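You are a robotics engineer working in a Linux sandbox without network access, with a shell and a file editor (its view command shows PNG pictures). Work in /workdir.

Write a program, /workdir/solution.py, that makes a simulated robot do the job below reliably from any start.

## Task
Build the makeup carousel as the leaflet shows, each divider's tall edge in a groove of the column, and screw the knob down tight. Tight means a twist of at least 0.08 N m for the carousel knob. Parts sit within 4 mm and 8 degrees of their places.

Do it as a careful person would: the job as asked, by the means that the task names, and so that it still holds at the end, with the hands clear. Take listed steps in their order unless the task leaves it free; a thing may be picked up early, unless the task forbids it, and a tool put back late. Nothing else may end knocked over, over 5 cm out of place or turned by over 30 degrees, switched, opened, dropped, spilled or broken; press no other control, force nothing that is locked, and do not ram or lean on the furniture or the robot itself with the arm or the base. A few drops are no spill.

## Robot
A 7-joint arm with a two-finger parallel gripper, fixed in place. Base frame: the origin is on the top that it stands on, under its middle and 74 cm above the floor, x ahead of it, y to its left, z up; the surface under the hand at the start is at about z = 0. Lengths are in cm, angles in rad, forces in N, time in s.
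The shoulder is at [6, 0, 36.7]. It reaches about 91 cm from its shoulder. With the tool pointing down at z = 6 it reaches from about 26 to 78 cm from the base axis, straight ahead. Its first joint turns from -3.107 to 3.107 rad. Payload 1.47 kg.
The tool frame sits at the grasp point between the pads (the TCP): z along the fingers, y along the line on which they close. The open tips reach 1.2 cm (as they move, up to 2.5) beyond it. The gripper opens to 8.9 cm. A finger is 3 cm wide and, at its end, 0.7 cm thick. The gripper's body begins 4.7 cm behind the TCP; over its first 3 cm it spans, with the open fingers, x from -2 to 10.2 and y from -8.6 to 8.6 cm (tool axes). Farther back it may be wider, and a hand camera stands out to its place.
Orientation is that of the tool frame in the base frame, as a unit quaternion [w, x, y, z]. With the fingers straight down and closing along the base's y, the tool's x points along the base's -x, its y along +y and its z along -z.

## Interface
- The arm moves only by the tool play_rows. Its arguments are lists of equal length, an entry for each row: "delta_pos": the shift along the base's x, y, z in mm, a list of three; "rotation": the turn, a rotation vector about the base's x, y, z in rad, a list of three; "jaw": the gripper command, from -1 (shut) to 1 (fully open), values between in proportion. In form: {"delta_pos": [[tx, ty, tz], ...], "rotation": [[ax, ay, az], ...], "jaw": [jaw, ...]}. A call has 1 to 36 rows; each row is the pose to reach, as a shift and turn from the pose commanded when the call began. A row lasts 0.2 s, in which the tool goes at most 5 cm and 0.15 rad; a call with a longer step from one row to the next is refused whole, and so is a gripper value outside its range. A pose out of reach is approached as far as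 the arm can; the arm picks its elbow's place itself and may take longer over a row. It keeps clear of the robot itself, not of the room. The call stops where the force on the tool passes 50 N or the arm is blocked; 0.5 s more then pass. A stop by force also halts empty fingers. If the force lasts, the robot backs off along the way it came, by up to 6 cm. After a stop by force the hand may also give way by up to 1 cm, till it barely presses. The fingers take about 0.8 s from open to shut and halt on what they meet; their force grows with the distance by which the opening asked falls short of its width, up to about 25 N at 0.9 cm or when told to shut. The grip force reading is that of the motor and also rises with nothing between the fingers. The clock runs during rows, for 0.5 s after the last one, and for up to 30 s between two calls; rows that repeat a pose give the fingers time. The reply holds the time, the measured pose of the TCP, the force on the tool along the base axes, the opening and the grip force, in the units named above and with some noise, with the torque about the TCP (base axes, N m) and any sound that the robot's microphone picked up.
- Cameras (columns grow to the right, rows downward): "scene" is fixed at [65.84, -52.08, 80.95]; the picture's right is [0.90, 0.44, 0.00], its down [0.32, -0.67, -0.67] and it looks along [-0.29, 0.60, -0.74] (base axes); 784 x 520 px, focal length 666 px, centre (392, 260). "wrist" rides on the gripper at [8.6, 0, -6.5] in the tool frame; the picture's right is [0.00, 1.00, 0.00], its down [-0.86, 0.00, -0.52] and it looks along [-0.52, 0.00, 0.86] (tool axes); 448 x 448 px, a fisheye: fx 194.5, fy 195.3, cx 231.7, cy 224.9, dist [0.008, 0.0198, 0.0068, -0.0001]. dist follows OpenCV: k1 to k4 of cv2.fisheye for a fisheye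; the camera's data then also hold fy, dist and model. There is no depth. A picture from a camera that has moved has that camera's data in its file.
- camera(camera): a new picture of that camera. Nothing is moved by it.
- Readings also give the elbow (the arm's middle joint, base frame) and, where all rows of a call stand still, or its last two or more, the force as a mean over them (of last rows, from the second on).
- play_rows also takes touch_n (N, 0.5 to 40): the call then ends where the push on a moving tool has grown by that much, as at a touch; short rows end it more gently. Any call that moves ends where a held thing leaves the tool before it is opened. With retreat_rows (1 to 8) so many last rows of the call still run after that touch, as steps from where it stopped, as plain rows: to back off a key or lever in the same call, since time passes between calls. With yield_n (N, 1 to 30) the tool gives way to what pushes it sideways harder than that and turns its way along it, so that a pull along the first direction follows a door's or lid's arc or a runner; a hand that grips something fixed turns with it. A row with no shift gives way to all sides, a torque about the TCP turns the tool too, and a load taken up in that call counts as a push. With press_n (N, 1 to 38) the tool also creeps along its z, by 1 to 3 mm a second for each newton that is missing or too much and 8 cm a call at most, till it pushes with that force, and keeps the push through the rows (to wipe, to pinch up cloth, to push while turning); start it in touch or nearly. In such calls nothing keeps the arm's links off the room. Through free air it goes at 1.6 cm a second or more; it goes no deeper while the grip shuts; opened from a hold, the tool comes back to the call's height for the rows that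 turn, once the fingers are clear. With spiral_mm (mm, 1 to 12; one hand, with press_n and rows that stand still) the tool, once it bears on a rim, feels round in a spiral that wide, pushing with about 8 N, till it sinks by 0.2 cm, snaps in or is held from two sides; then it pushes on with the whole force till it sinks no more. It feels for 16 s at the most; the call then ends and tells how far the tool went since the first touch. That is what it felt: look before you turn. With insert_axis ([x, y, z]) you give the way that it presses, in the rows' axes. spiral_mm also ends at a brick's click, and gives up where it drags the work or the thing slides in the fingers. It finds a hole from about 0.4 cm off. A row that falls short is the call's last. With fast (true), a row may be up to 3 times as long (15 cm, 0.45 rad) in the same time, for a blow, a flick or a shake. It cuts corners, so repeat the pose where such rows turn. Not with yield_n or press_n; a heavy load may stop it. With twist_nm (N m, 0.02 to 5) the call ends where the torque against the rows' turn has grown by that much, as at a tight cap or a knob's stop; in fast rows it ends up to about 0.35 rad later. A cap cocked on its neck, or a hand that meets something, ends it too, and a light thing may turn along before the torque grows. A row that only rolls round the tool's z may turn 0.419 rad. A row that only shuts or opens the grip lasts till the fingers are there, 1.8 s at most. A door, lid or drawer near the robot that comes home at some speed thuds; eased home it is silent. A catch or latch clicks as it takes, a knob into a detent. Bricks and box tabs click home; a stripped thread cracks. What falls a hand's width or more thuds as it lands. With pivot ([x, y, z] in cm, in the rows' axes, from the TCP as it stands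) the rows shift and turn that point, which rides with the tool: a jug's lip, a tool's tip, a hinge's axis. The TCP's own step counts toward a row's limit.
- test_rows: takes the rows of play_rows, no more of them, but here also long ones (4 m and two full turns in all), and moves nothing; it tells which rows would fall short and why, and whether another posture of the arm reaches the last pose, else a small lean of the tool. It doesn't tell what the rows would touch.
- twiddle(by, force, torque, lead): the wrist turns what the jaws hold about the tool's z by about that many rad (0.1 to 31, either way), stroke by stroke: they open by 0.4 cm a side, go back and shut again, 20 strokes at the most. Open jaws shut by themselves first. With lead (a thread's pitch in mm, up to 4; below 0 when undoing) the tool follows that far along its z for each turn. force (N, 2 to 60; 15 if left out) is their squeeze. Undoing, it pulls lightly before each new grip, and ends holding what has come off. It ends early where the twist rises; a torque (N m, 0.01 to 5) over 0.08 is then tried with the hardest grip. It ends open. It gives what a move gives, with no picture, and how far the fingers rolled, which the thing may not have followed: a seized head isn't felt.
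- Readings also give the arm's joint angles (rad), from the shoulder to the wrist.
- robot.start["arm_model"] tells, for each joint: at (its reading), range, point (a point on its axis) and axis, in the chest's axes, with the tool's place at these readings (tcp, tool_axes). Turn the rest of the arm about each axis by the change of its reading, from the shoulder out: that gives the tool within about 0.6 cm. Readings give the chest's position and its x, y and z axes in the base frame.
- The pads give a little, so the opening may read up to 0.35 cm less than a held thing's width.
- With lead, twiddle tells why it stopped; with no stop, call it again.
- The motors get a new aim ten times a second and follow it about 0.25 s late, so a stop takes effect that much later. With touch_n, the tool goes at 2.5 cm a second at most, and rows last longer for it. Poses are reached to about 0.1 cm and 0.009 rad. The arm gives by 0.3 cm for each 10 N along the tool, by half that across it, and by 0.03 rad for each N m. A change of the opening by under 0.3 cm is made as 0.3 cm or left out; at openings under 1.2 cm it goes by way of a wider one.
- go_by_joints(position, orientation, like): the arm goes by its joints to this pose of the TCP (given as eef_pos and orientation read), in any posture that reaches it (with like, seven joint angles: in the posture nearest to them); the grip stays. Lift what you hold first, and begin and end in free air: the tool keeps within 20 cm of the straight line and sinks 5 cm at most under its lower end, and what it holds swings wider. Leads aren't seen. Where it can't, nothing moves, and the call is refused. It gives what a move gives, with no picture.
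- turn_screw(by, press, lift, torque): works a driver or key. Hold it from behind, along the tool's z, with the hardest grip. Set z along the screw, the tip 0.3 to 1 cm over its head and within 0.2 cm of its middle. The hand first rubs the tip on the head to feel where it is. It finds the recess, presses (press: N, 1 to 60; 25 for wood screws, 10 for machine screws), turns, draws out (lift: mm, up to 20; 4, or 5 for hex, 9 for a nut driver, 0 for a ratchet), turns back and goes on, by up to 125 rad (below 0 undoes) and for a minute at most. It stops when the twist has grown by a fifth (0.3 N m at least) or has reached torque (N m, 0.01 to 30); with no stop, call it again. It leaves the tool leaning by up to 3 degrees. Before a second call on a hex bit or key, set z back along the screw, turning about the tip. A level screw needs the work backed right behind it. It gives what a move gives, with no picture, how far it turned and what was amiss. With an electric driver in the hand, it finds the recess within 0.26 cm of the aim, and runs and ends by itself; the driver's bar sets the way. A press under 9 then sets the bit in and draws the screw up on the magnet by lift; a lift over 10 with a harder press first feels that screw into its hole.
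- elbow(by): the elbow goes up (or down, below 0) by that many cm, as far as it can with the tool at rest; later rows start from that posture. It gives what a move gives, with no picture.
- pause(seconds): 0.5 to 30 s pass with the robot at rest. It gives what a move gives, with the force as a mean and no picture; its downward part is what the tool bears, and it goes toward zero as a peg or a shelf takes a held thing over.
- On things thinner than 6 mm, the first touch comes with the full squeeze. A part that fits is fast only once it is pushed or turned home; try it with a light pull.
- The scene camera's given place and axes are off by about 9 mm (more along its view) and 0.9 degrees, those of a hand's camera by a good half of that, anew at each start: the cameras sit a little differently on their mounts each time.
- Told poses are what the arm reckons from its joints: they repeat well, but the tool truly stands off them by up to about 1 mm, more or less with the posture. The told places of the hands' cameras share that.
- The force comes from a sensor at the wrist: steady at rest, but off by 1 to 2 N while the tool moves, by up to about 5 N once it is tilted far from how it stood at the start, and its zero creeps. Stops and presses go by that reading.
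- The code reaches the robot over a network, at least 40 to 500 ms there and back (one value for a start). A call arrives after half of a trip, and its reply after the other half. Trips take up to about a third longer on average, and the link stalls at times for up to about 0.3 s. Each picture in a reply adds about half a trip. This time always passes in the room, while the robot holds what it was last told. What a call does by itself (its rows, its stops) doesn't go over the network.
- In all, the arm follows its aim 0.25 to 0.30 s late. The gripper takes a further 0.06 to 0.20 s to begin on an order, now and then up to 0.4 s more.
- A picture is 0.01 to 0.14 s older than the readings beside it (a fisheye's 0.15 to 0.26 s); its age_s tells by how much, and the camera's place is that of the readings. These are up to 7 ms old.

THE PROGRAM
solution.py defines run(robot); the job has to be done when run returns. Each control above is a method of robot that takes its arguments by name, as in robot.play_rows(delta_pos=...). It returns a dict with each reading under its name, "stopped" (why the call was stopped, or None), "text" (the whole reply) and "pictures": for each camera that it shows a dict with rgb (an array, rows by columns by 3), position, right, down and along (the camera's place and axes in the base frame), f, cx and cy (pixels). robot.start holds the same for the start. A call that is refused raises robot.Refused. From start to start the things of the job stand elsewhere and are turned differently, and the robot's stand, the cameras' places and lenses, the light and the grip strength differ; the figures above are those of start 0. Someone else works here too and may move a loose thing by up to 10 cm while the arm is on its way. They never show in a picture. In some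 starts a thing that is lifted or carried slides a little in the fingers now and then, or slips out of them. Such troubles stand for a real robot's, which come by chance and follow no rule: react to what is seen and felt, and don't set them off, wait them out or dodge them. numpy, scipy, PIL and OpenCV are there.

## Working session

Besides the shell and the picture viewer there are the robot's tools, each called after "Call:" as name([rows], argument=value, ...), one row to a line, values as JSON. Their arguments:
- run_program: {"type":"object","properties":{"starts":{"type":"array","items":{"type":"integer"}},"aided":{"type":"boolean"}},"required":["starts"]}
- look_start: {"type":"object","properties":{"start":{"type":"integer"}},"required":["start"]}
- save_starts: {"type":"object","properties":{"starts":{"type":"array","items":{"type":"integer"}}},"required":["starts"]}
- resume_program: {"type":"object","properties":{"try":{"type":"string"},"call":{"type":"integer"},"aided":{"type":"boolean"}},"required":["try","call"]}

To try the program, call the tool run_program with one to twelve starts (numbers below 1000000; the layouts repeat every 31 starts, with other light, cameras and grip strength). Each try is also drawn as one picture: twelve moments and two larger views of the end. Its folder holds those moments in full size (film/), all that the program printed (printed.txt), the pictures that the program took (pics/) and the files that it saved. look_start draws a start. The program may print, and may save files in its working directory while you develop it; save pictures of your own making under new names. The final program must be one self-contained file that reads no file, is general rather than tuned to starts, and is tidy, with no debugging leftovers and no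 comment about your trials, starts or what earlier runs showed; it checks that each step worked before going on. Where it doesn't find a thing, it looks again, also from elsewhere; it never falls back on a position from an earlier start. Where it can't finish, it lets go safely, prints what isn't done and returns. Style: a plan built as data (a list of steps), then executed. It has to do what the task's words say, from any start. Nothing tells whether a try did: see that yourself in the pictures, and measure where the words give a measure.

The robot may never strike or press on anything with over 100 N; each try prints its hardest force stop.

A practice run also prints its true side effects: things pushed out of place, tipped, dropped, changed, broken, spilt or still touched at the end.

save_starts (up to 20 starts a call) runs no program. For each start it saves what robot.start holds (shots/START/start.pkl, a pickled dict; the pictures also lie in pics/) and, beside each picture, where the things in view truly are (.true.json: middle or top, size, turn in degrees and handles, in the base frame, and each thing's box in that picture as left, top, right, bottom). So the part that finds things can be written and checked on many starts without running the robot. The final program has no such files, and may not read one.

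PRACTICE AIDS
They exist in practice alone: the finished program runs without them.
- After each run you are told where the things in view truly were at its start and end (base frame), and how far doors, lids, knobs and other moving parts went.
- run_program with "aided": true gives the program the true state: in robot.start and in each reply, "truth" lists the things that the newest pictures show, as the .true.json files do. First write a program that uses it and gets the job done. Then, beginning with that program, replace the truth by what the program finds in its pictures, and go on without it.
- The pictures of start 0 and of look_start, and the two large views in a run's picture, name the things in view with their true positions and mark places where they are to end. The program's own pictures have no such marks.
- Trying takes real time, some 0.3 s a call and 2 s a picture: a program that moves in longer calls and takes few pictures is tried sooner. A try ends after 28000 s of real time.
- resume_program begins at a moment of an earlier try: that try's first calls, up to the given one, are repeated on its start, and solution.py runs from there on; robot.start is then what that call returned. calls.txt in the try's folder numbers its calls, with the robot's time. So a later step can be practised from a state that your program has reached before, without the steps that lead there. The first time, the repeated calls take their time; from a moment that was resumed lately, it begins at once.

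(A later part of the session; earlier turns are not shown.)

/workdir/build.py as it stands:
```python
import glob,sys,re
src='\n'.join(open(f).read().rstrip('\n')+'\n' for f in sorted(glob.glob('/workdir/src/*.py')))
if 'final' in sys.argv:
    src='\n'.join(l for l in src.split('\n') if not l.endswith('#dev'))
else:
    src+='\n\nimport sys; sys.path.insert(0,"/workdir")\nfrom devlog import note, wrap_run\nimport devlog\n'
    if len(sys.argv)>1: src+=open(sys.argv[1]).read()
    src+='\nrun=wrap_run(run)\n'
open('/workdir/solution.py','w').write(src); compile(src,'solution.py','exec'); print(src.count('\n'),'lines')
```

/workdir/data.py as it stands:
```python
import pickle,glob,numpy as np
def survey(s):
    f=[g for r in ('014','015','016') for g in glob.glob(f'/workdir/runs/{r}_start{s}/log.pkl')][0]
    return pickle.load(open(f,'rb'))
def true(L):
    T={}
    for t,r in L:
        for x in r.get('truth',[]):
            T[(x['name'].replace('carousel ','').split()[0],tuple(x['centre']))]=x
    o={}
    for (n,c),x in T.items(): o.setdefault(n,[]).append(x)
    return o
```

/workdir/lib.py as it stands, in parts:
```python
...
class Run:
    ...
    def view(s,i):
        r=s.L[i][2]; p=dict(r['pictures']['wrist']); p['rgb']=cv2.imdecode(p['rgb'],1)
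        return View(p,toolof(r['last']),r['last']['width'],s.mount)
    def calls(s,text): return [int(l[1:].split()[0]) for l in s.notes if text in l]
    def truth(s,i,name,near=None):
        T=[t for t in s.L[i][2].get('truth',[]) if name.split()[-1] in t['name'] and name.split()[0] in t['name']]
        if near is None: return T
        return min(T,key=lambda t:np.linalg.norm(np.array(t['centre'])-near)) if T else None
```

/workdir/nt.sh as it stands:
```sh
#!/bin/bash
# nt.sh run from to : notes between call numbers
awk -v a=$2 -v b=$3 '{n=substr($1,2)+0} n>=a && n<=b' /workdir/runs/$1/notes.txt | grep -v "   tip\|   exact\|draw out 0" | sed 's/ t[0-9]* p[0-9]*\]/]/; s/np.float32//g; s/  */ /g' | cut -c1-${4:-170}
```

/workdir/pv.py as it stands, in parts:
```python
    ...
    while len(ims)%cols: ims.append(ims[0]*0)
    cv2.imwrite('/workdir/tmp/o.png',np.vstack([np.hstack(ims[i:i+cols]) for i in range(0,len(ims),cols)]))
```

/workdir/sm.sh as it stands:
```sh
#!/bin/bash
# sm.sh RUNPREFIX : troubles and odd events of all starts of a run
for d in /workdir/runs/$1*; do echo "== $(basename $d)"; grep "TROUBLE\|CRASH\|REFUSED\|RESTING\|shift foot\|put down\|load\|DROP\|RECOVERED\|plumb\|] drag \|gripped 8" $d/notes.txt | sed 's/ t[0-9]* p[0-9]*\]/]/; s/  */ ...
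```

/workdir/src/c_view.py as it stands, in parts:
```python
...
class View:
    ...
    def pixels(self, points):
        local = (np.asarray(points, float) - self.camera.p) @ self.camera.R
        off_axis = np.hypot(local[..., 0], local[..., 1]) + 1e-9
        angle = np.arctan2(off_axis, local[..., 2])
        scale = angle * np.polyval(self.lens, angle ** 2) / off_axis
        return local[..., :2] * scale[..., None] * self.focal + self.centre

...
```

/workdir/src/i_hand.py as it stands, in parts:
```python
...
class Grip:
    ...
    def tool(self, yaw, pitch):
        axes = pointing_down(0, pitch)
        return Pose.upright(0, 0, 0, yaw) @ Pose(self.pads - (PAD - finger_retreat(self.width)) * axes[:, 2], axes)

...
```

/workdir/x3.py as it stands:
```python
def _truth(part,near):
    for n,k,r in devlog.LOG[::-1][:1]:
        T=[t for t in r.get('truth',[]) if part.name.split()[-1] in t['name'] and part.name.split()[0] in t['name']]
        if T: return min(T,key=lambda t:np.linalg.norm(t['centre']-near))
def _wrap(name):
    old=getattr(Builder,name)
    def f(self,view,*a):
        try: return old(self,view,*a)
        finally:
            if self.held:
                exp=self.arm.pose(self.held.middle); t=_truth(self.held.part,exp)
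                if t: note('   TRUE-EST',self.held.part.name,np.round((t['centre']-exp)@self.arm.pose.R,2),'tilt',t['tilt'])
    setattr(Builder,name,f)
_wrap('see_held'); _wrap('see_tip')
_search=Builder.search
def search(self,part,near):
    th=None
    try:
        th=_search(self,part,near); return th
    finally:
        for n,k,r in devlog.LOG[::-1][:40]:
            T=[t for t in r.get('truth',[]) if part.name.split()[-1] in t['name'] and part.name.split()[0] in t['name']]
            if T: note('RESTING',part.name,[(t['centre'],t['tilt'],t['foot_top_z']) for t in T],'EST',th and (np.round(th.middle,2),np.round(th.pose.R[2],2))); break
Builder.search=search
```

```bash
cd /workdir && grep -l leant runs/034*/notes.txt; ./sm.sh 034_start21 170;  echo '{"step":6,"n":4,"finish":2,"off":[0.15,0.5,2],"tilt":0.03,"seed":1}' > tmp/job.json; python build.py x4.py
```

```text
== 034_start21
[81] DROP at [-0.2 0.5 0. ] 16.9
[104] RESTING column [([52.1, -5.8, 2.0], 90, [-0.7, 4.7])] EST (([52.09, -5.83, 1.99]), ([ 0.42, -0.91, -0. ]))
[104] drag [-6.2 7.8 0. ] [52.1 -5.8 6.7] [ 0. 0. -1.]
[129] RESTING column [([49.9, -4.8, 2.0], 90, [-0.3, 4.3])] EST (([49.95, -4.84, 1.99]), ([ 0.71, 0.71, -0. ]))
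[145] TROUBLE it slipped out of the fingers
[169] RESTING column [([33.4, -10.6, 5.0], 180, [0.0, 10.0])] EST (([ 33.43, -10.71, 5. ]), ([0., 0., 1.]))
[182] RECOVERED 1
[185] DROP at [ 0. -0.1 0. ] 15.8
[208] RESTING column [([55.0, 4.4, 2.0], 90, [-0.4, 4.4])] EST (([55.07, 4.39, 1.99]), ([-0.09, -1. , 0. ]))
[233] RESTING column [([55.0, 4.4, 2.0], 90, [-0.4, 4.4])] EST (([55.06, 4.39, 1.99]), ([ 0.57, -0.82, 0. ]))
[233] TROUBLE the column was no longer where it had been
[252] put down [42.54 3.27 -0.19] [-0.002 0.002 1. ]
[268] RECOVERED 2
[271] DROP at [ 1.2 -2.6 0. ] 17.0
[294] RESTING column [([42.7, -4.7, 2.0], 90, [-0.8, 4.8])] EST (([42.68, -4.71, 1.99]), ([-0.42, 0.91, -0. ]))
[306] TROUBLE it slipped out of the fingers
[328] RESTING column [([43.1, -2.8, 5.0], 180, [0.0, 10.0])] EST (([43.19, -2.81, 5. ]), ([0., 0., 1.]))
[341] RECOVERED 3
1949 lines
```

Call:
run_program(starts=[6,12,19,29], aided=true)

```text
start 6: the program ran to its end; ended at 976 s after 445 calls; force stops 0; side effects: none; picture: runs/035_start6/film.png
truly, at the start (base frame, cm): carousel foot middle [43.2, 0.7, 7.1], turned -151.0 degrees; large carousel dish middle [22.3, 8.8, 1.4], turned 135.0 degrees; grooved column middle [39.3, 25.5, 5.0], turned -127.0 degrees; carousel divider middle [47.1, -20.1, 5.4], turned -133.0 degrees; carousel divider middle [50.7, -23.5, 5.4], turned -133.0 degrees; carousel divider middle [54.3, -26.9, 5.4], turned -133.0 degrees; small carousel dish middle [31.0, -20.3, 1.2], turned 135.0 degrees; carousel knob middle [20.7, -9.0, 1.7], turned 59.0 degrees; slotted block middle [50.7, -23.5, 1.1], turned -43.0 degrees; leaflet middle [69.0, 10.6, 13.3], turned -46.0 degrees
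truly, at the end (base frame, cm): 
put the third divider in a groove: it slipped out of the fingers
hold 0: it slipped out of the fingers
hold 1: no way was found to take the knob
hold 1: no way was found to take the knob
hold 1: no way was found to take the knob
hold 1: no way was found to take the knob
hold 1: no way was found to take the knob
hold 1: no way was found to take the knob
hold 1: no way was found to take the knob
hold 1: no way was found to take the knob
hold 1: no way was found to take the knob
hold 1: no way was found to take the knob
hold 1: no way was found to take the knob
hold 1: no way was found to take the knob
hold 1: no way was found to take the knob
GAVE UP no way was found to take the knob

start 12: the program ran to its end; ended at 1124 s after 545 calls; force stops 0; side effects: none; picture: runs/035_start12/film.png
truly, at the start (base frame, cm): carousel foot middle [40.3, 2.4, 7.1], turned 140.0 degrees; large carousel dish middle [24.6, 24.4, 1.4], turned 164.0 degrees; grooved column middle [49.8, 10.6, 5.0], turned 7.0 degrees; carousel divider middle [42.5, -15.6, 5.4], turned -106.0 degrees; carousel divider middle [47.4, -17.0, 5.4], turned -106.0 degrees; carousel divider middle [52.2, -18.3, 5.4], turned -106.0 degrees; small carousel dish middle [58.4, -6.5, 1.2], turned -146.0 degrees; carousel knob middle [43.7, 18.6, 1.7], turned -107.0 degrees; slotted block middle [47.4, -17.0, 1.1], turned -16.0 degrees
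truly, at the end (base frame, cm): carousel foot middle [40.3, 2.4, 7.1], turned 140.0 degrees; large carousel dish middle [40.4, 2.4, 3.2], turned 55.0 degrees; carousel divider middle [35.6, 0.5, 7.0], turned -158.0 degrees; carousel divider middle [40.9, 7.4, 7.0], turned 83.0 degrees; small carousel dish middle [40.3, 2.4, 13.4], turned -126.0 degrees; carousel knob middle [34.2, 6.0, 3.7], turned -86.0 degrees; slotted block middle [47.4, -17.0, 1.1], turned -16.0 degrees; leaflet middle [55.9, 28.6, 13.3], turned -44.0 degrees
recovered 1 0
recovered 2 0
recovered 3 0
recovered 4 0
set the knob on the rod: it slipped out of the fingers
set the knob on the rod: no way was found to take the knob
set the knob on the rod: no way was found to take the knob
set the knob on the rod: no way was found to take the knob
set the knob on the rod: no way was found to take the knob
set the knob on the rod: no way was found to take the knob
set the knob on the rod: no way was found to take the knob
set the knob on the rod: no way was found to take the knob
set the knob on the rod: no way was found to take the knob
set the knob on the rod: no way was found to take the knob
set the knob on the rod: no way was found to take the knob
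set the knob on the rod: no way was found to take the knob
set the knob on the rod: no way was found to take the knob
GAVE UP no way was found to take the knob

start 19: the program ran to its end; ended at 1519 s after 569 calls; force stops 0; side effects: none; picture: runs/035_start19/film.png
truly, at the start (base frame, cm): carousel foot middle [58.4, -0.9, 7.1], turned 46.0 degrees; large carousel dish middle [29.4, 7.8, 1.4], turned 157.0 degrees; grooved column middle [42.2, 22.5, 5.0], turned 125.0 degrees; carousel divider middle [45.7, -21.7, 5.4], turned -109.0 degrees; carousel divider middle [50.4, -23.4, 5.4], turned -109.0 degrees; carousel divider middle [55.1, -25.0, 5.4], turned -109.0 degrees; small carousel dish middle [69.1, -16.2, 1.2], turned 40.0 degrees; carousel knob middle [43.1, -4.1, 1.7], turned 149.0 degrees; slotted block middle [50.4, -23.4, 1.1], turned -19.0 degrees
truly, at the end (base frame, cm): large carousel dish middle [58.4, -0.9, 3.2], turned 152.0 degrees; carousel divider middle [53.6, 0.6, 7.0], turned 161.0 degrees; carousel divider middle [59.4, -5.9, 7.0], turned -78.0 degrees; small carousel dish middle [58.4, -1.0, 13.4], turned 43.0 degrees; carousel knob middle [58.4, -0.9, 14.7], turned -132.0 degrees; leaflet middle [73.7, 15.2, 13.3], turned -44.0 degrees; slotted block middle [50.4, -23.4, 1.1], turned -19.0 degrees
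recovered 1 0
recovered 2 0
recovered 3 0
recovered 4 0
finished

start 29: the program ran to its end; ended at 4953 s after 2955 calls; force stops 0; side effects: mc knob is still touched; picture: runs/035_start29/film.png
truly, at the start (base frame, cm): carousel foot middle [42.4, 25.3, 7.1], turned 132.0 degrees; large carousel dish middle [30.8, 0.5, 1.4], turned -163.0 degrees; grooved column middle [28.0, 32.0, 5.0], turned -32.0 degrees; carousel divider middle [62.2, 29.9, 5.4], turned -48.0 degrees; carousel divider middle [65.9, 33.2, 5.4], turned -48.0 degrees; carousel divider middle [69.6, 36.5, 5.4], turned -48.0 degrees; small carousel dish middle [54.8, 46.7, 1.2], turned 4.0 degrees; carousel knob middle [20.8, 26.4, 1.7], turned -115.0 degrees; leaflet middle [20.9, 47.7, 13.3], turned 49.0 degrees
truly, at the end (base frame, cm): carousel foot middle [42.4, 25.3, 7.1], turned 132.0 degrees; large carousel dish middle [42.5, 25.4, 3.2], turned -102.0 degrees; grooved column middle [42.3, 25.3, 7.2], turned -102.0 degrees; carousel divider middle [39.1, 21.5, 7.0], turned -128.0 degrees; carousel divider middle [40.6, 30.1, 7.0], turned 110.0 degrees; carousel divider middle [47.2, 24.3, 7.0], turned -12.0 degrees; small carousel dish middle [42.3, 25.3, 13.4], turned -3.0 degrees; carousel knob middle [42.2, 24.9, 15.9], turned 121.0 degrees; slotted block middle [65.4, 32.8, 1.1], turned 42.0 degrees; leaflet middle [20.9, 47.7, 13.3], turned 49.0 degrees
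put the large dish over the rod: the large dish was no longer where it had been
hold 1: the knob was no longer where it had been
recovered 1 1
recovered 2 0
recovered 3 0
recovered 4 0
set the knob on the rod: the knob does not go onto the rod
set the knob on the rod: the knob does not go onto the rod
set the knob on the rod: the knob does not go onto the rod
set the knob on the rod: the knob does not go onto the rod
set the knob on the rod: the knob does not go onto the rod
set the knob on the rod: the knob does not go onto the rod
set the knob on the rod: the knob does not go onto the rod
set the knob on the rod: the knob does not go onto the rod
set the knob on the rod: the knob does not go onto the rod
set the knob on the rod: the knob does not go onto the rod
set the knob on the rod: the knob does not go onto the rod
set the knob on the rod: the knob does not go onto the rod
set the knob on the rod: the knob does not go onto the rod
GAVE UP the knob does not go onto the rod
```

```bash
cd /workdir
./sm.sh 035_start6 170 8; ./sm.sh 035_start12 170 26; ./sm.sh 035_start19 170 24; ./sm.sh 035_start29 170 26
```

```text
== 035_start6
[63] load 12.65 [0.2 0.2 0. ]
[147] load 2.47 [ 1.1 -0.2 2.2]
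[150] load 2.45 [ 0.6 -0.3 1.9]
[212] TROUBLE it slipped out of the fingers
[234] EST (([ 51.27, -23.15, 2.36]), ([0.02, 1. , 0. ]))
[244] gripped 8.24 [ 0.01 -0.03 0.08]
[254] put down leaning [-0. -0.03 0.08] twist -1.3
[339] TROUBLE it slipped out of the fingers
== 035_start12
[140] load 2.61 [0.5 0.2 0.8]
[143] load 2.6 [0.5 0.3 1.4]
[146] load 2.58 [0.2 0.2 1.2]
[149] load 2.57 [0.2 0.3 0.9]
[152] load 2.58 [0.4 0.1 1. ]
[283] DROP at [ 0.1 -0.1 -0. ] 16.1
[306] RESTING knob [([49.6, 16.5, 1.7], 180, [0.0, 3.3])] EST (([49.42, 16.45, 1.65]), ([-0., -0., 1.]))
[317] RECOVERED 1
[320] DROP at [ 0.1 -0.3 -0. ] 16.6
[345] RESTING knob [([30.5, 33.2, 1.5], 77, [-0.5, 3.5])] EST (([30.44, 33.16, 1.53]), ([-0.79, -0.55, 0.27]))
[361] put down [ 3.641e+01 2.041e+01 -1.000e-02] [-0. -0.001 1. ]
[376] RECOVERED 2
[379] DROP at [-0.5 1.1 0. ] 16.9
[404] RESTING knob [([35.4, 27.1, 1.5], 77, [-1.0, 3.9])] EST (([35.34, 27.06, 1.53]), ([-0.6 , 0.79, 0.12]))
[420] put down [3.661e+01 2.032e+01 3.000e-02] [ 0.001 -0.002 1. ]
[435] RECOVERED 3
[438] DROP at [ 0.4 -0. 0. ] 8.6
[463] RESTING knob [([42.4, 25.8, 1.7], 180, [0.0, 3.3])] EST (([42.32, 25.85, 1.65]), ([0., 0., 1.]))
[475] RECOVERED 4
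[481] TROUBLE it slipped out of the fingers
[503] RESTING knob [([34.2, 6.0, 3.7], 77, [1.2, 6.1])] EST (([34.14, 5.87, 2.74]), ([ 0.18, 0.62, -0.76]))
[503] TROUBLE no way was found to take the knob
== 035_start19
[257] DROP at [-0.4 0.3 -0. ] 14.8
[282] RESTING knob [([44.2, 6.6, 1.5], 90, [0.0, 3.0])] EST (([44.25, 6.67, 1.49]), ([-0.26, 0.97, -0. ]))
[298] put down [ 32.13 -16.16 1.44] [-0.43 0.903 0.005]
[317] put down [ 33.46 -13.41 -0.13] [-0.005 -0.002 1. ]
[333] RECOVERED 1
[337] DROP at [ 0. -0. -0.] 10.6
[360] RESTING knob [([43.6, 2.2, 1.7], 180, [0.0, 3.3])] EST (([43.62, 2.24, 1.65]), ([-0., -0., 1.]))
[376] put down [ 3.235e+01 -1.412e+01 -3.000e-02] [ 0. -0.002 1. ]
[392] RECOVERED 2
[396] DROP at [-1.7 -0. -0. ] 16.9
[419] RESTING knob [([51.5, -18.5, 1.5], 90, [-0.6, 3.6])] EST (([ 51.51, -18.6 , 1.74]), ([ 0.93, -0.33, 0.18]))
[419] drag [-11.7 9.4 0. ] [ 51.5 -18.6 6. ] [ 0. 0. -1.]
[444] RESTING knob [([50.2, -17.4, 1.9], 126, [-0.5, 4.3])] EST (([ 50.12, -17.5 , 1.92]), ([-0.28, 0.73, 0.63]))
[460] put down [ 3.334e+01 -1.355e+01 1.000e-02] [-0. -0.003 1. ]
[476] RECOVERED 3
[480] DROP at [-0.2 0.1 0. ] 10.5
[503] RESTING knob [([36.8, 7.1, 1.5], 90, [-0.4, 3.4])] EST (([36.76, 7.16, 1.49]), ([ 0.57, -0.82, -0. ]))
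[519] put down [ 33.59 -13.3 -0.18] [ 0.005 -0.004 1. ]
[535] RECOVERED 4
== 035_start29
[66] RESTING large dish [([25.7, -3.7, 1.4], 0, [0.0, 2.8])] EST (([25.76, -3.77, 1.4 ]), ([0., 0., 1.]))
[66] TROUBLE the large dish was no longer where it had been
[288] DROP at [-0. 0.2 0. ] 16.0
[311] RESTING knob [([26.6, 27.0, 1.5], 90, [-0.3, 3.4])] EST (([26.53, 27.03, 1.53]), ([ 0.68, -0.68, 0.27]))
[329] put down [36.43 6.44 1.81] [ 0.784 -0.621 0.013]
[360] RESTING knob [([36.2, 5.8, 1.5], 77, [-0.8, 3.7])] EST (([36.31, 5.8 , 1.53]), ([ 0.55, -0.79, 0.27]))
[360] TROUBLE the knob was no longer where it had been
[377] put down [36.12 5.03 -0.07] [ 0.002 -0.003 1. ]
[393] RECOVERED 1
[397] DROP at [4. 2.2 0. ] 16.9
[420] RESTING knob [([27.9, 36.7, 1.7], 180, [0.0, 3.3])] EST (([27.9 , 36.71, 1.65]), ([-0., -0., 1.]))
[431] RECOVERED 2
[434] DROP at [-0.9 0.8 -0. ] 16.9
[457] RESTING knob [([29.1, 34.3, 1.7], 180, [0.0, 3.3])] EST (([29.11, 34.36, 1.65]), ([ 0., -0., 1.]))
[472] put down [ 3.53e+01 6.27e+00 -2.00e-02] [-0.002 -0.002 1. ]
[488] RECOVERED 3
[492] DROP at [-2.1 1.9 0. ] 17.0
[515] RESTING knob [([18.8, 28.4, 18.6], 178, [16.9, 20.3])] EST (([20.6 , 2.45, 1.65]), ([0., 0., 1.]))
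[528] RECOVERED 4
[678] TROUBLE the knob does not go onto the rod
[682] put down [3.512e+01 6.530e+00 1.000e-02] [-0.003 0.001 1. ]
[872] TROUBLE the knob does not go onto the rod
[876] put down [35.62 5.83 0.34] [ 0. -0. 1.]
[1074] TROUBLE the knob does not go onto the rod
[1078] put down [35.79 5.8 0.36] [0. 0.002 1. ]
[1260] TROUBLE the knob does not go onto the rod
```

```bash
cd /workdir && ./nt.sh 035_start6 330 390 170 | head -24; grep -h "examine knob" runs/035_start12/notes.txt runs/035_start29/notes.txt | head -16 | cut -c1-70; cat > t.tmp.py <<'E'
from lib import *
import glob,os
ims=[]
for name in ['035_start12','035_start29','035_start19','035_start6']:
    R=Run(name)
    for i in R.calls('examine knob')[:9]:
        v=R.view(i); T=R.truth(i,'knob',v.tool.p)
        if not T: continue
        c=np.round(v.pixels(np.array(T['centre']))).astype(int)
        im=cv2.resize(v.rgb[c[1]-22:c[1]+22,c[0]-22:c[0]+22].astype(np.uint8)[...,::-1],(132,132),interpolation=cv2.INTER_CUBIC)
        cv2.putText(im,f"{name[-2:]}:{i} t{T['tilt']}",(2,12),0,.4,(255,255,255)); ims.append(im)
while len(ims)%9: ims.append(ims[0]*0)
cv2.imwrite('tmp/o.png',np.vstack([np.hstack(ims[i:i+9]) for i in range(0,len(ims),9)]))
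E
python t.tmp.py
```

```text
[332] examine knob [0.01 0.17 0. ] 0.95
[336] hover [0.02 0.04 0. ] 0.88
[338] gripped 2.91 [-0.02 0. -0.09]
[339] << play_rows stopped in row 6: the held thing left the tool; the commanded pose is now the measured one
[339] TROUBLE it slipped out of the fingers
[352] matches [((0.88), [20.0, -8.2, 1.6], (1.0)), ((0.86), [20.1, -8.3, 2.6], (-0.99)), ((0.85), [20.1, -8.3, 2.6], (-1.0))]
[361] matches [((0.91), [20.0, -8.2, 1.6], (1.0)), ((0.89), [20.1, -8.3, 1.9], (1.0)), ((0.89), [20.1, -8.3, 1.8], (1.0))]
[361] RESTING knob [([20.1, -8.3, 1.7], 0, [0.0, 3.3])] EST (array([20.03, -8.23, 1.65]), array([0., 0., 1.]))
[361] STEP hold 0
[361] grasp knob 1.61 (0, 0, 2.3) -0.31 True False twist 0.29
[363] straighten 2.5
[367] examine knob [-0. -0.01 0. ] 0.96
[368] straighten 1.6
[373] hover [ 0.04 -0. -0. ] 0.85
[375] gripped 2.96 [ 0.01 -0.02 0. ]
[378] DROP at [ 0.1 0.2 -0. ] 13.1
[379] << play_rows heard: thud
[274 t511 p42] examine knob [0.05 0.03 0.  ] 0.86
[310 t582 p50] examine knob [ 0.1   0.03 -0.  ] 0.93
[350 t673 p58] examine knob [0.01 0.03 0.  ] 0.84
[369 t729 p60] examine knob [ 0.02 -0.    0.  ] 0.88
[409 t818 p68] examine knob [0.03 0.02 0.  ] 0.86
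[428 t873 p70] examine knob [ 0.12 -0.2  -0.  ] 0.88
[468 t965 p78] examine knob [-0.02 -0.08 -0.  ] 0.9
[279 t527 p50] examine knob [ 0.06 -0.   -0.  ] 0.88
[316 t608 p58] examine knob [ 0.05 -0.01  0.  ] 0.81
[337 t667 p60] examine knob [-0.08 -0.03  0.  ] 0.61
[366 t724 p68] examine knob [0.01 0.1  0.  ] 0.8
[386 t783 p70] examine knob [0.01 0.02 0.  ] 0.8
[424 t862 p78] examine knob [0.01 0.06 0.  ] 0.92
[461 t935 p86] examine knob [0.01 0.01 0.  ] 0.89
[481 t986 p88] examine knob [ 0.1  -0.02  0.  ] 0.86
[521 t1071 p96] examine knob [ 0.05  0.09 -0.  ] 0.89Traceback (most recent call last):
  File "/workdir/t.tmp.py", line 10, in <module>
    im=cv2.resize(v.rgb[c[1]-22:c[1]+22,c[0]-22:c[0]+22].astype(np.uint8)[...,::-1],(132,132),interpolation=cv2.INTER_CUBIC)
cv2.error: OpenCV(4.12.0) /io/opencv/modules/imgproc/src/resize.cpp:4208: error: (-215:Assertion failed) !ssize.empty() in function 'resize'
```

View /workdir/tmp/o.png

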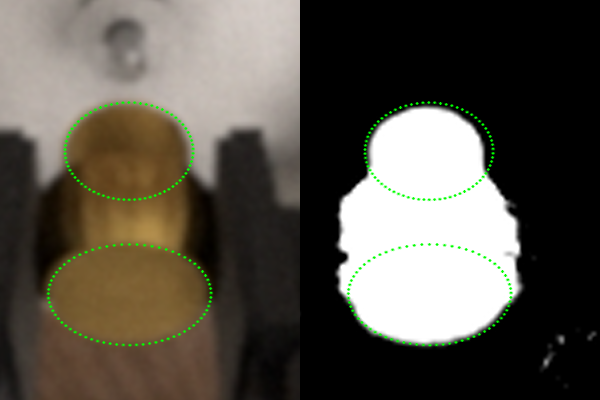

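```bash
cd /workdir && wc -l src/*.py && cat src/a_base.py src/b_parts.py src/c_view.py
```

```text
  109 src/a_base.py
   69 src/b_parts.py
   75 src/c_view.py
  214 src/d_fit.py
  124 src/e_search.py
  194 src/f_arm.py
  119 src/g_room.py
  224 src/h_scout.py
  385 src/i_hand.py
  385 src/j_build.py
 1898 total
"""Builds the makeup carousel: large dish, column, three dividers, small dish, knob.

Everything is found with the wrist camera, whose mount is first calibrated on the round parts.
Lengths are in cm, angles in rad, forces in N. A part's frame has its origin in the middle of its
underside and z up; a divider's origin is the lower end of its tall edge, with x along the plate.
"""
import contextlib
import copy
import itertools
from dataclasses import dataclass

import cv2
import numpy as np
from scipy import ndimage
from scipy.optimize import least_squares
from scipy.spatial import ConvexHull
from scipy.spatial.transform import Rotation

UP = np.array([0.0, 0.0, 1.0])
SHOULDER = np.array([6.0, 0.0, 36.7])


class Trouble(Exception):
    """Something did not turn out as intended."""


class Slipped(Trouble):
    """The held part has left the fingers."""


# ---------------------------------------------------------------- geometry

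def wrap(angle):
    return (angle + np.pi) % (2 * np.pi) - np.pi


def heading(angle):
    return np.array([np.cos(angle), np.sin(angle), 0.0])


def turn(vector):
    return Rotation.from_rotvec(vector).as_matrix()


def turn_between(first, second):
    return Rotation.from_matrix(second @ first.T).as_rotvec()


def flat(vector):
    return float(np.hypot(vector[0], vector[1]))


def unit(vector):
    return vector / np.linalg.norm(vector, axis=-1, keepdims=True)


def bearing(point):
    return np.arctan2(point[1] - SHOULDER[1], point[0] - SHOULDER[0])


def pointing_down(yaw, pitch=0.0):
    """Tool axes with x along yaw; a positive pitch swings the fingers toward x."""
    return turn(UP * yaw) @ np.diag([1.0, -1.0, -1.0]) @ turn([0, pitch, 0])


def circle(radius, height, count=72):
    """Points and anticlockwise tangents of a level circle round the z axis."""
    angles = np.arange(count) * 2 * np.pi / count
    spokes = np.c_[np.cos(angles), np.sin(angles), np.zeros(count)]
    return spokes * radius + UP * height, np.cross(UP, spokes)


class Pose:
    def __init__(self, position=(0, 0, 0), axes=None):
        self.p = np.array(position, float)
        self.R = np.eye(3) if axes is None else np.array(axes, float)

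    @staticmethod
    def upright(x, y, z=0.0, yaw=0.0):
        return Pose([x, y, z], turn(UP * yaw))

    @property
    def yaw(self):
        """Direction of x over the table, taken from y so that a pitch leaves it alone."""
        return np.arctan2(self.R[1, 1], self.R[0, 1]) - np.copysign(np.pi / 2, self.R[2, 2])

    def __matmul__(self, other):
        return Pose(self.p + self.R @ other.p, self.R @ other.R)

    def __call__(self, points):
        return np.asarray(points, float) @ self.R.T + self.p

    def inverse(self):
        return Pose(-self.R.T @ self.p, self.R.T)

    def shifted(self, shift):
        return Pose(self.p + shift, self.R)

    def at_height(self, z):
        return Pose([self.p[0], self.p[1], z], self.R)

    def moved(self, six):
        """This pose after a shift and a turn on the spot, both given in the base's axes."""
        return Pose(self.p + six[:3], turn(six[3:]) @ self.R)

    def nudged(self, six):
        """This pose after a shift and a turn, both given in its own axes."""
        return self @ Pose(six[:3], turn(six[3:6]))


# ---------------------------------------------------------------- the parts

@dataclass(eq=False)
class Part:
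    name: str
    colour: str
    corners: np.ndarray     # of its convex hull
    radius: float = 0.0     # of its top edge, if it is round
    height: float = 0.0

    @property
    def middle(self):
        return (self.corners.min(0) + self.corners.max(0)) / 2


def round_part(name, colour, *rings):
    corners = np.vstack([circle(radius, height, 36)[0] for radius, height in rings])
    return Part(name, colour, corners, *rings[-1])


def flat_part(name, colour, profile, thickness):
    corners = np.array([(x, y, z) for x, z in profile for y in (-thickness / 2, thickness / 2)])
    return Part(name, colour, corners, height=corners[:, 2].max())


FOOT = round_part("foot", "gold", (7.55, 0), (7.55, 0.8))
LARGE_DISH = round_part("large dish", "white", (9.5, 0), (9.5, 2.8))
COLUMN = round_part("column", "gold", (2.0, 0), (2.0, 10))
SMALL_DISH = round_part("small dish", "white", (6.1, 0), (6.1, 2.4))
KNOB = round_part("knob", "gold", (1.14, 0), (1.5, 1.3), (1.5, 3.0), (1.2, 3.3))
DIVIDER = flat_part("divider", "pink", [(0, 0), (8.2, 0), (8.2, 5.0), (8.0, 6.1), (7.5, 7.1), (6.7, 7.9),
                                        (5.7, 8.45), (2.5, 9.6), (0, 9.6)], 0.4)
LEAFLET = Part("leaflet", "white", np.array([(0, -21, 0), (0, 21, 0), (13.4, 21, 26.5), (13.4, -21, 26.5)]))
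BLOCK = flat_part("block", "gold", [(1.1, -0.6), (7.1, -0.6), (7.1, 1.6), (1.1, 1.6)], 5.0)   # round one divider
ROD_TIP = round_part("rod", "steel", (0.3, 14.3))
GROOVES = np.radians([0, 120, -120])
SEATS = {LARGE_DISH: 1.8, COLUMN: 2.2, DIVIDER: 2.2, SMALL_DISH: 12.2, KNOB: 13.8}    # heights of undersides
SLOT_FLOOR = 0.6        # of the block in which the dividers stand


def box_points(low, high):
    """Points on the faces of a box, at most 1.2 apart, and on its middle lines."""
    ticks = [np.linspace(a, b, 2 * int(np.ceil((b - a) / 2.4)) + 1) for a, b in zip(low, high)]
    points = np.stack(np.meshgrid(*ticks), -1).reshape(-1, 3)
    return points[((points == low) | (points == high)).any(1)]


def finger_retreat(width):
    """How far the fingers draw back as they open."""
    return 1.25 * (width / 8.9) ** 3


def finger_points(width):
    """The tip, the root and the links of one finger at that opening, in the tool's frame."""
    half, back = width / 2, finger_retreat(width)
    return [box_points([-1.5, half, 0.5 - back], [1.5, half + 0.7, 2.45 - back]),
            box_points([-1.5, half, -2.5 - back], [1.5, half + 1.5, 0.6 - back]),
            box_points([-1.8, half, -6], [1.8, max(half + 4.2, 5), -2.2 - back])]


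def hand_points(width):
    """Points on the fingers, the gripper, the camera and the wrist, in the tool's frame."""
    finger = np.vstack(finger_points(width))
    return np.vstack([finger, finger * [1, -1, 1],
                      box_points([-3.5, -5.5, -13], [3.5, 5.5, -4.4]),
                      box_points([-5.5, -2.5, -13], [-3.5, 2.5, -8]),
                      box_points([4, -3, -11], [12, 3, -5.3]),
                      box_points([-4.5, -4.5, -25], [4.5, 4.5, -15])])

# ---------------------------------------------------------------- pictures

def ramp(values, low, high):
    return np.clip((values - low) / (high - low), 0, 1).astype(np.float32)


class View:
    """One wrist picture: its fisheye geometry and how much each pixel has the parts' colours."""

    def __init__(self, picture, tool, width, mount):
        self.tool, self.width = tool, width
        self.told = Pose(picture["position"], np.c_[picture["right"], picture["down"], picture["along"]])
        self.focal = np.array([picture["f"], picture["fy"]])
        self.centre = np.array([picture["cx"], picture["cy"]])
        self.lens = np.r_[picture["dist"][::-1], 1.0]
        self.rgb = rgb = picture["rgb"].astype(np.float32)
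        self.light = (rgb / 255) ** 2.2

        # The gripper's grey body at the picture's lower edge serves as the white reference.
        logs = np.log(cv2.GaussianBlur(rgb, (0, 0), 0.7) + 4)
        logs -= np.median(logs[434:445, 195:255], axis=(0, 1))
        red, yellow = logs[..., 0] - logs[..., 1], logs[..., 1] - logs[..., 2]
        self.blush = red - yellow
        self.glare = ramp(rgb[..., 0], 243, 252)
        gold = ramp(yellow - red, 0.08, 0.22)
        beside_gold = cv2.dilate(cv2.blur(gold, (3, 3)), np.ones((15, 15), np.uint8))
        self.shades = {
            "pink": ramp(self.blush, 0.12, 0.32),
            "gold": np.maximum(gold, self.glare * beside_gold),
            "white": ramp(abs(red) + abs(yellow), 0.22, 0.12) * ramp(logs.mean(2), -0.55, -0.3),
        }
        self.use_mount(mount)

    def use_mount(self, mount):
        """Corrects the camera's told place, and marks the pixels that the hand leaves clear."""
        self.camera = self.told.nudged(mount)
        rows, columns = np.indices(self.glare.shape)
        body_edge = self.pixels(self.tool([3.8, 0, -4.6]))
        lowest = np.where(abs(columns - body_edge[0]) < 50, body_edge[1] - 8, 335)
        self.clear = (np.hypot(rows - 223.5, columns - 223.5) < 217) & (rows < lowest)
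        fingers = [self.tool(points * [1, side, 1]) for points in finger_points(self.width) for side in (1, -1)]
        self.clear = self.without(fingers).clear

    def without(self, bodies, but=()):
        """This view with the bodies, each given by points that span it, blanked out, but for those before them."""
        blank = np.zeros(self.clear.shape, np.uint8)
        for points, value in [(points, 1) for points in bodies] + [(points, 0) for points in but]:
            cv2.fillConvexPoly(blank, cv2.convexHull(np.round(self.pixels(points)).astype(np.int32)), value)
        view = copy.copy(self)
        view.clear = self.clear & (cv2.dilate(blank, np.ones((5, 5), np.uint8)) == 0)
        return view

    def pixels(self, points):
        local = (np.asarray(points, float) - self.camera.p) @ self.camera.R
        off_axis = np.hypot(local[..., 0], local[..., 1]) + 1e-9
        angle = np.arctan2(off_axis, local[..., 2])
        scale = angle * np.polyval(self.lens, angle ** 2) / off_axis
        return local[..., :2] * scale[..., None] * self.focal + self.centre

    def rays(self, pixels):
        plane = (np.asarray(pixels, float) - self.centre) / self.focal
        angle = bent = np.linalg.norm(plane, axis=-1, keepdims=True) + 1e-9
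        for _ in range(12):
            angle = bent / np.polyval(self.lens, angle ** 2)
        return np.concatenate([plane * np.sin(angle) / bent, np.cos(angle)], -1) @ self.camera.R.T

    def sample(self, image, points):
        """The image's values at these points of the room; NaN where they are out of sight."""
        u, v = np.moveaxis(self.pixels(points), -1, 0)
        return ndimage.map_coordinates(np.where(self.clear, image, np.nan), [v, u], order=1, cval=np.nan)

    def shade(self, part):
        return self.shades[part.colour]
```

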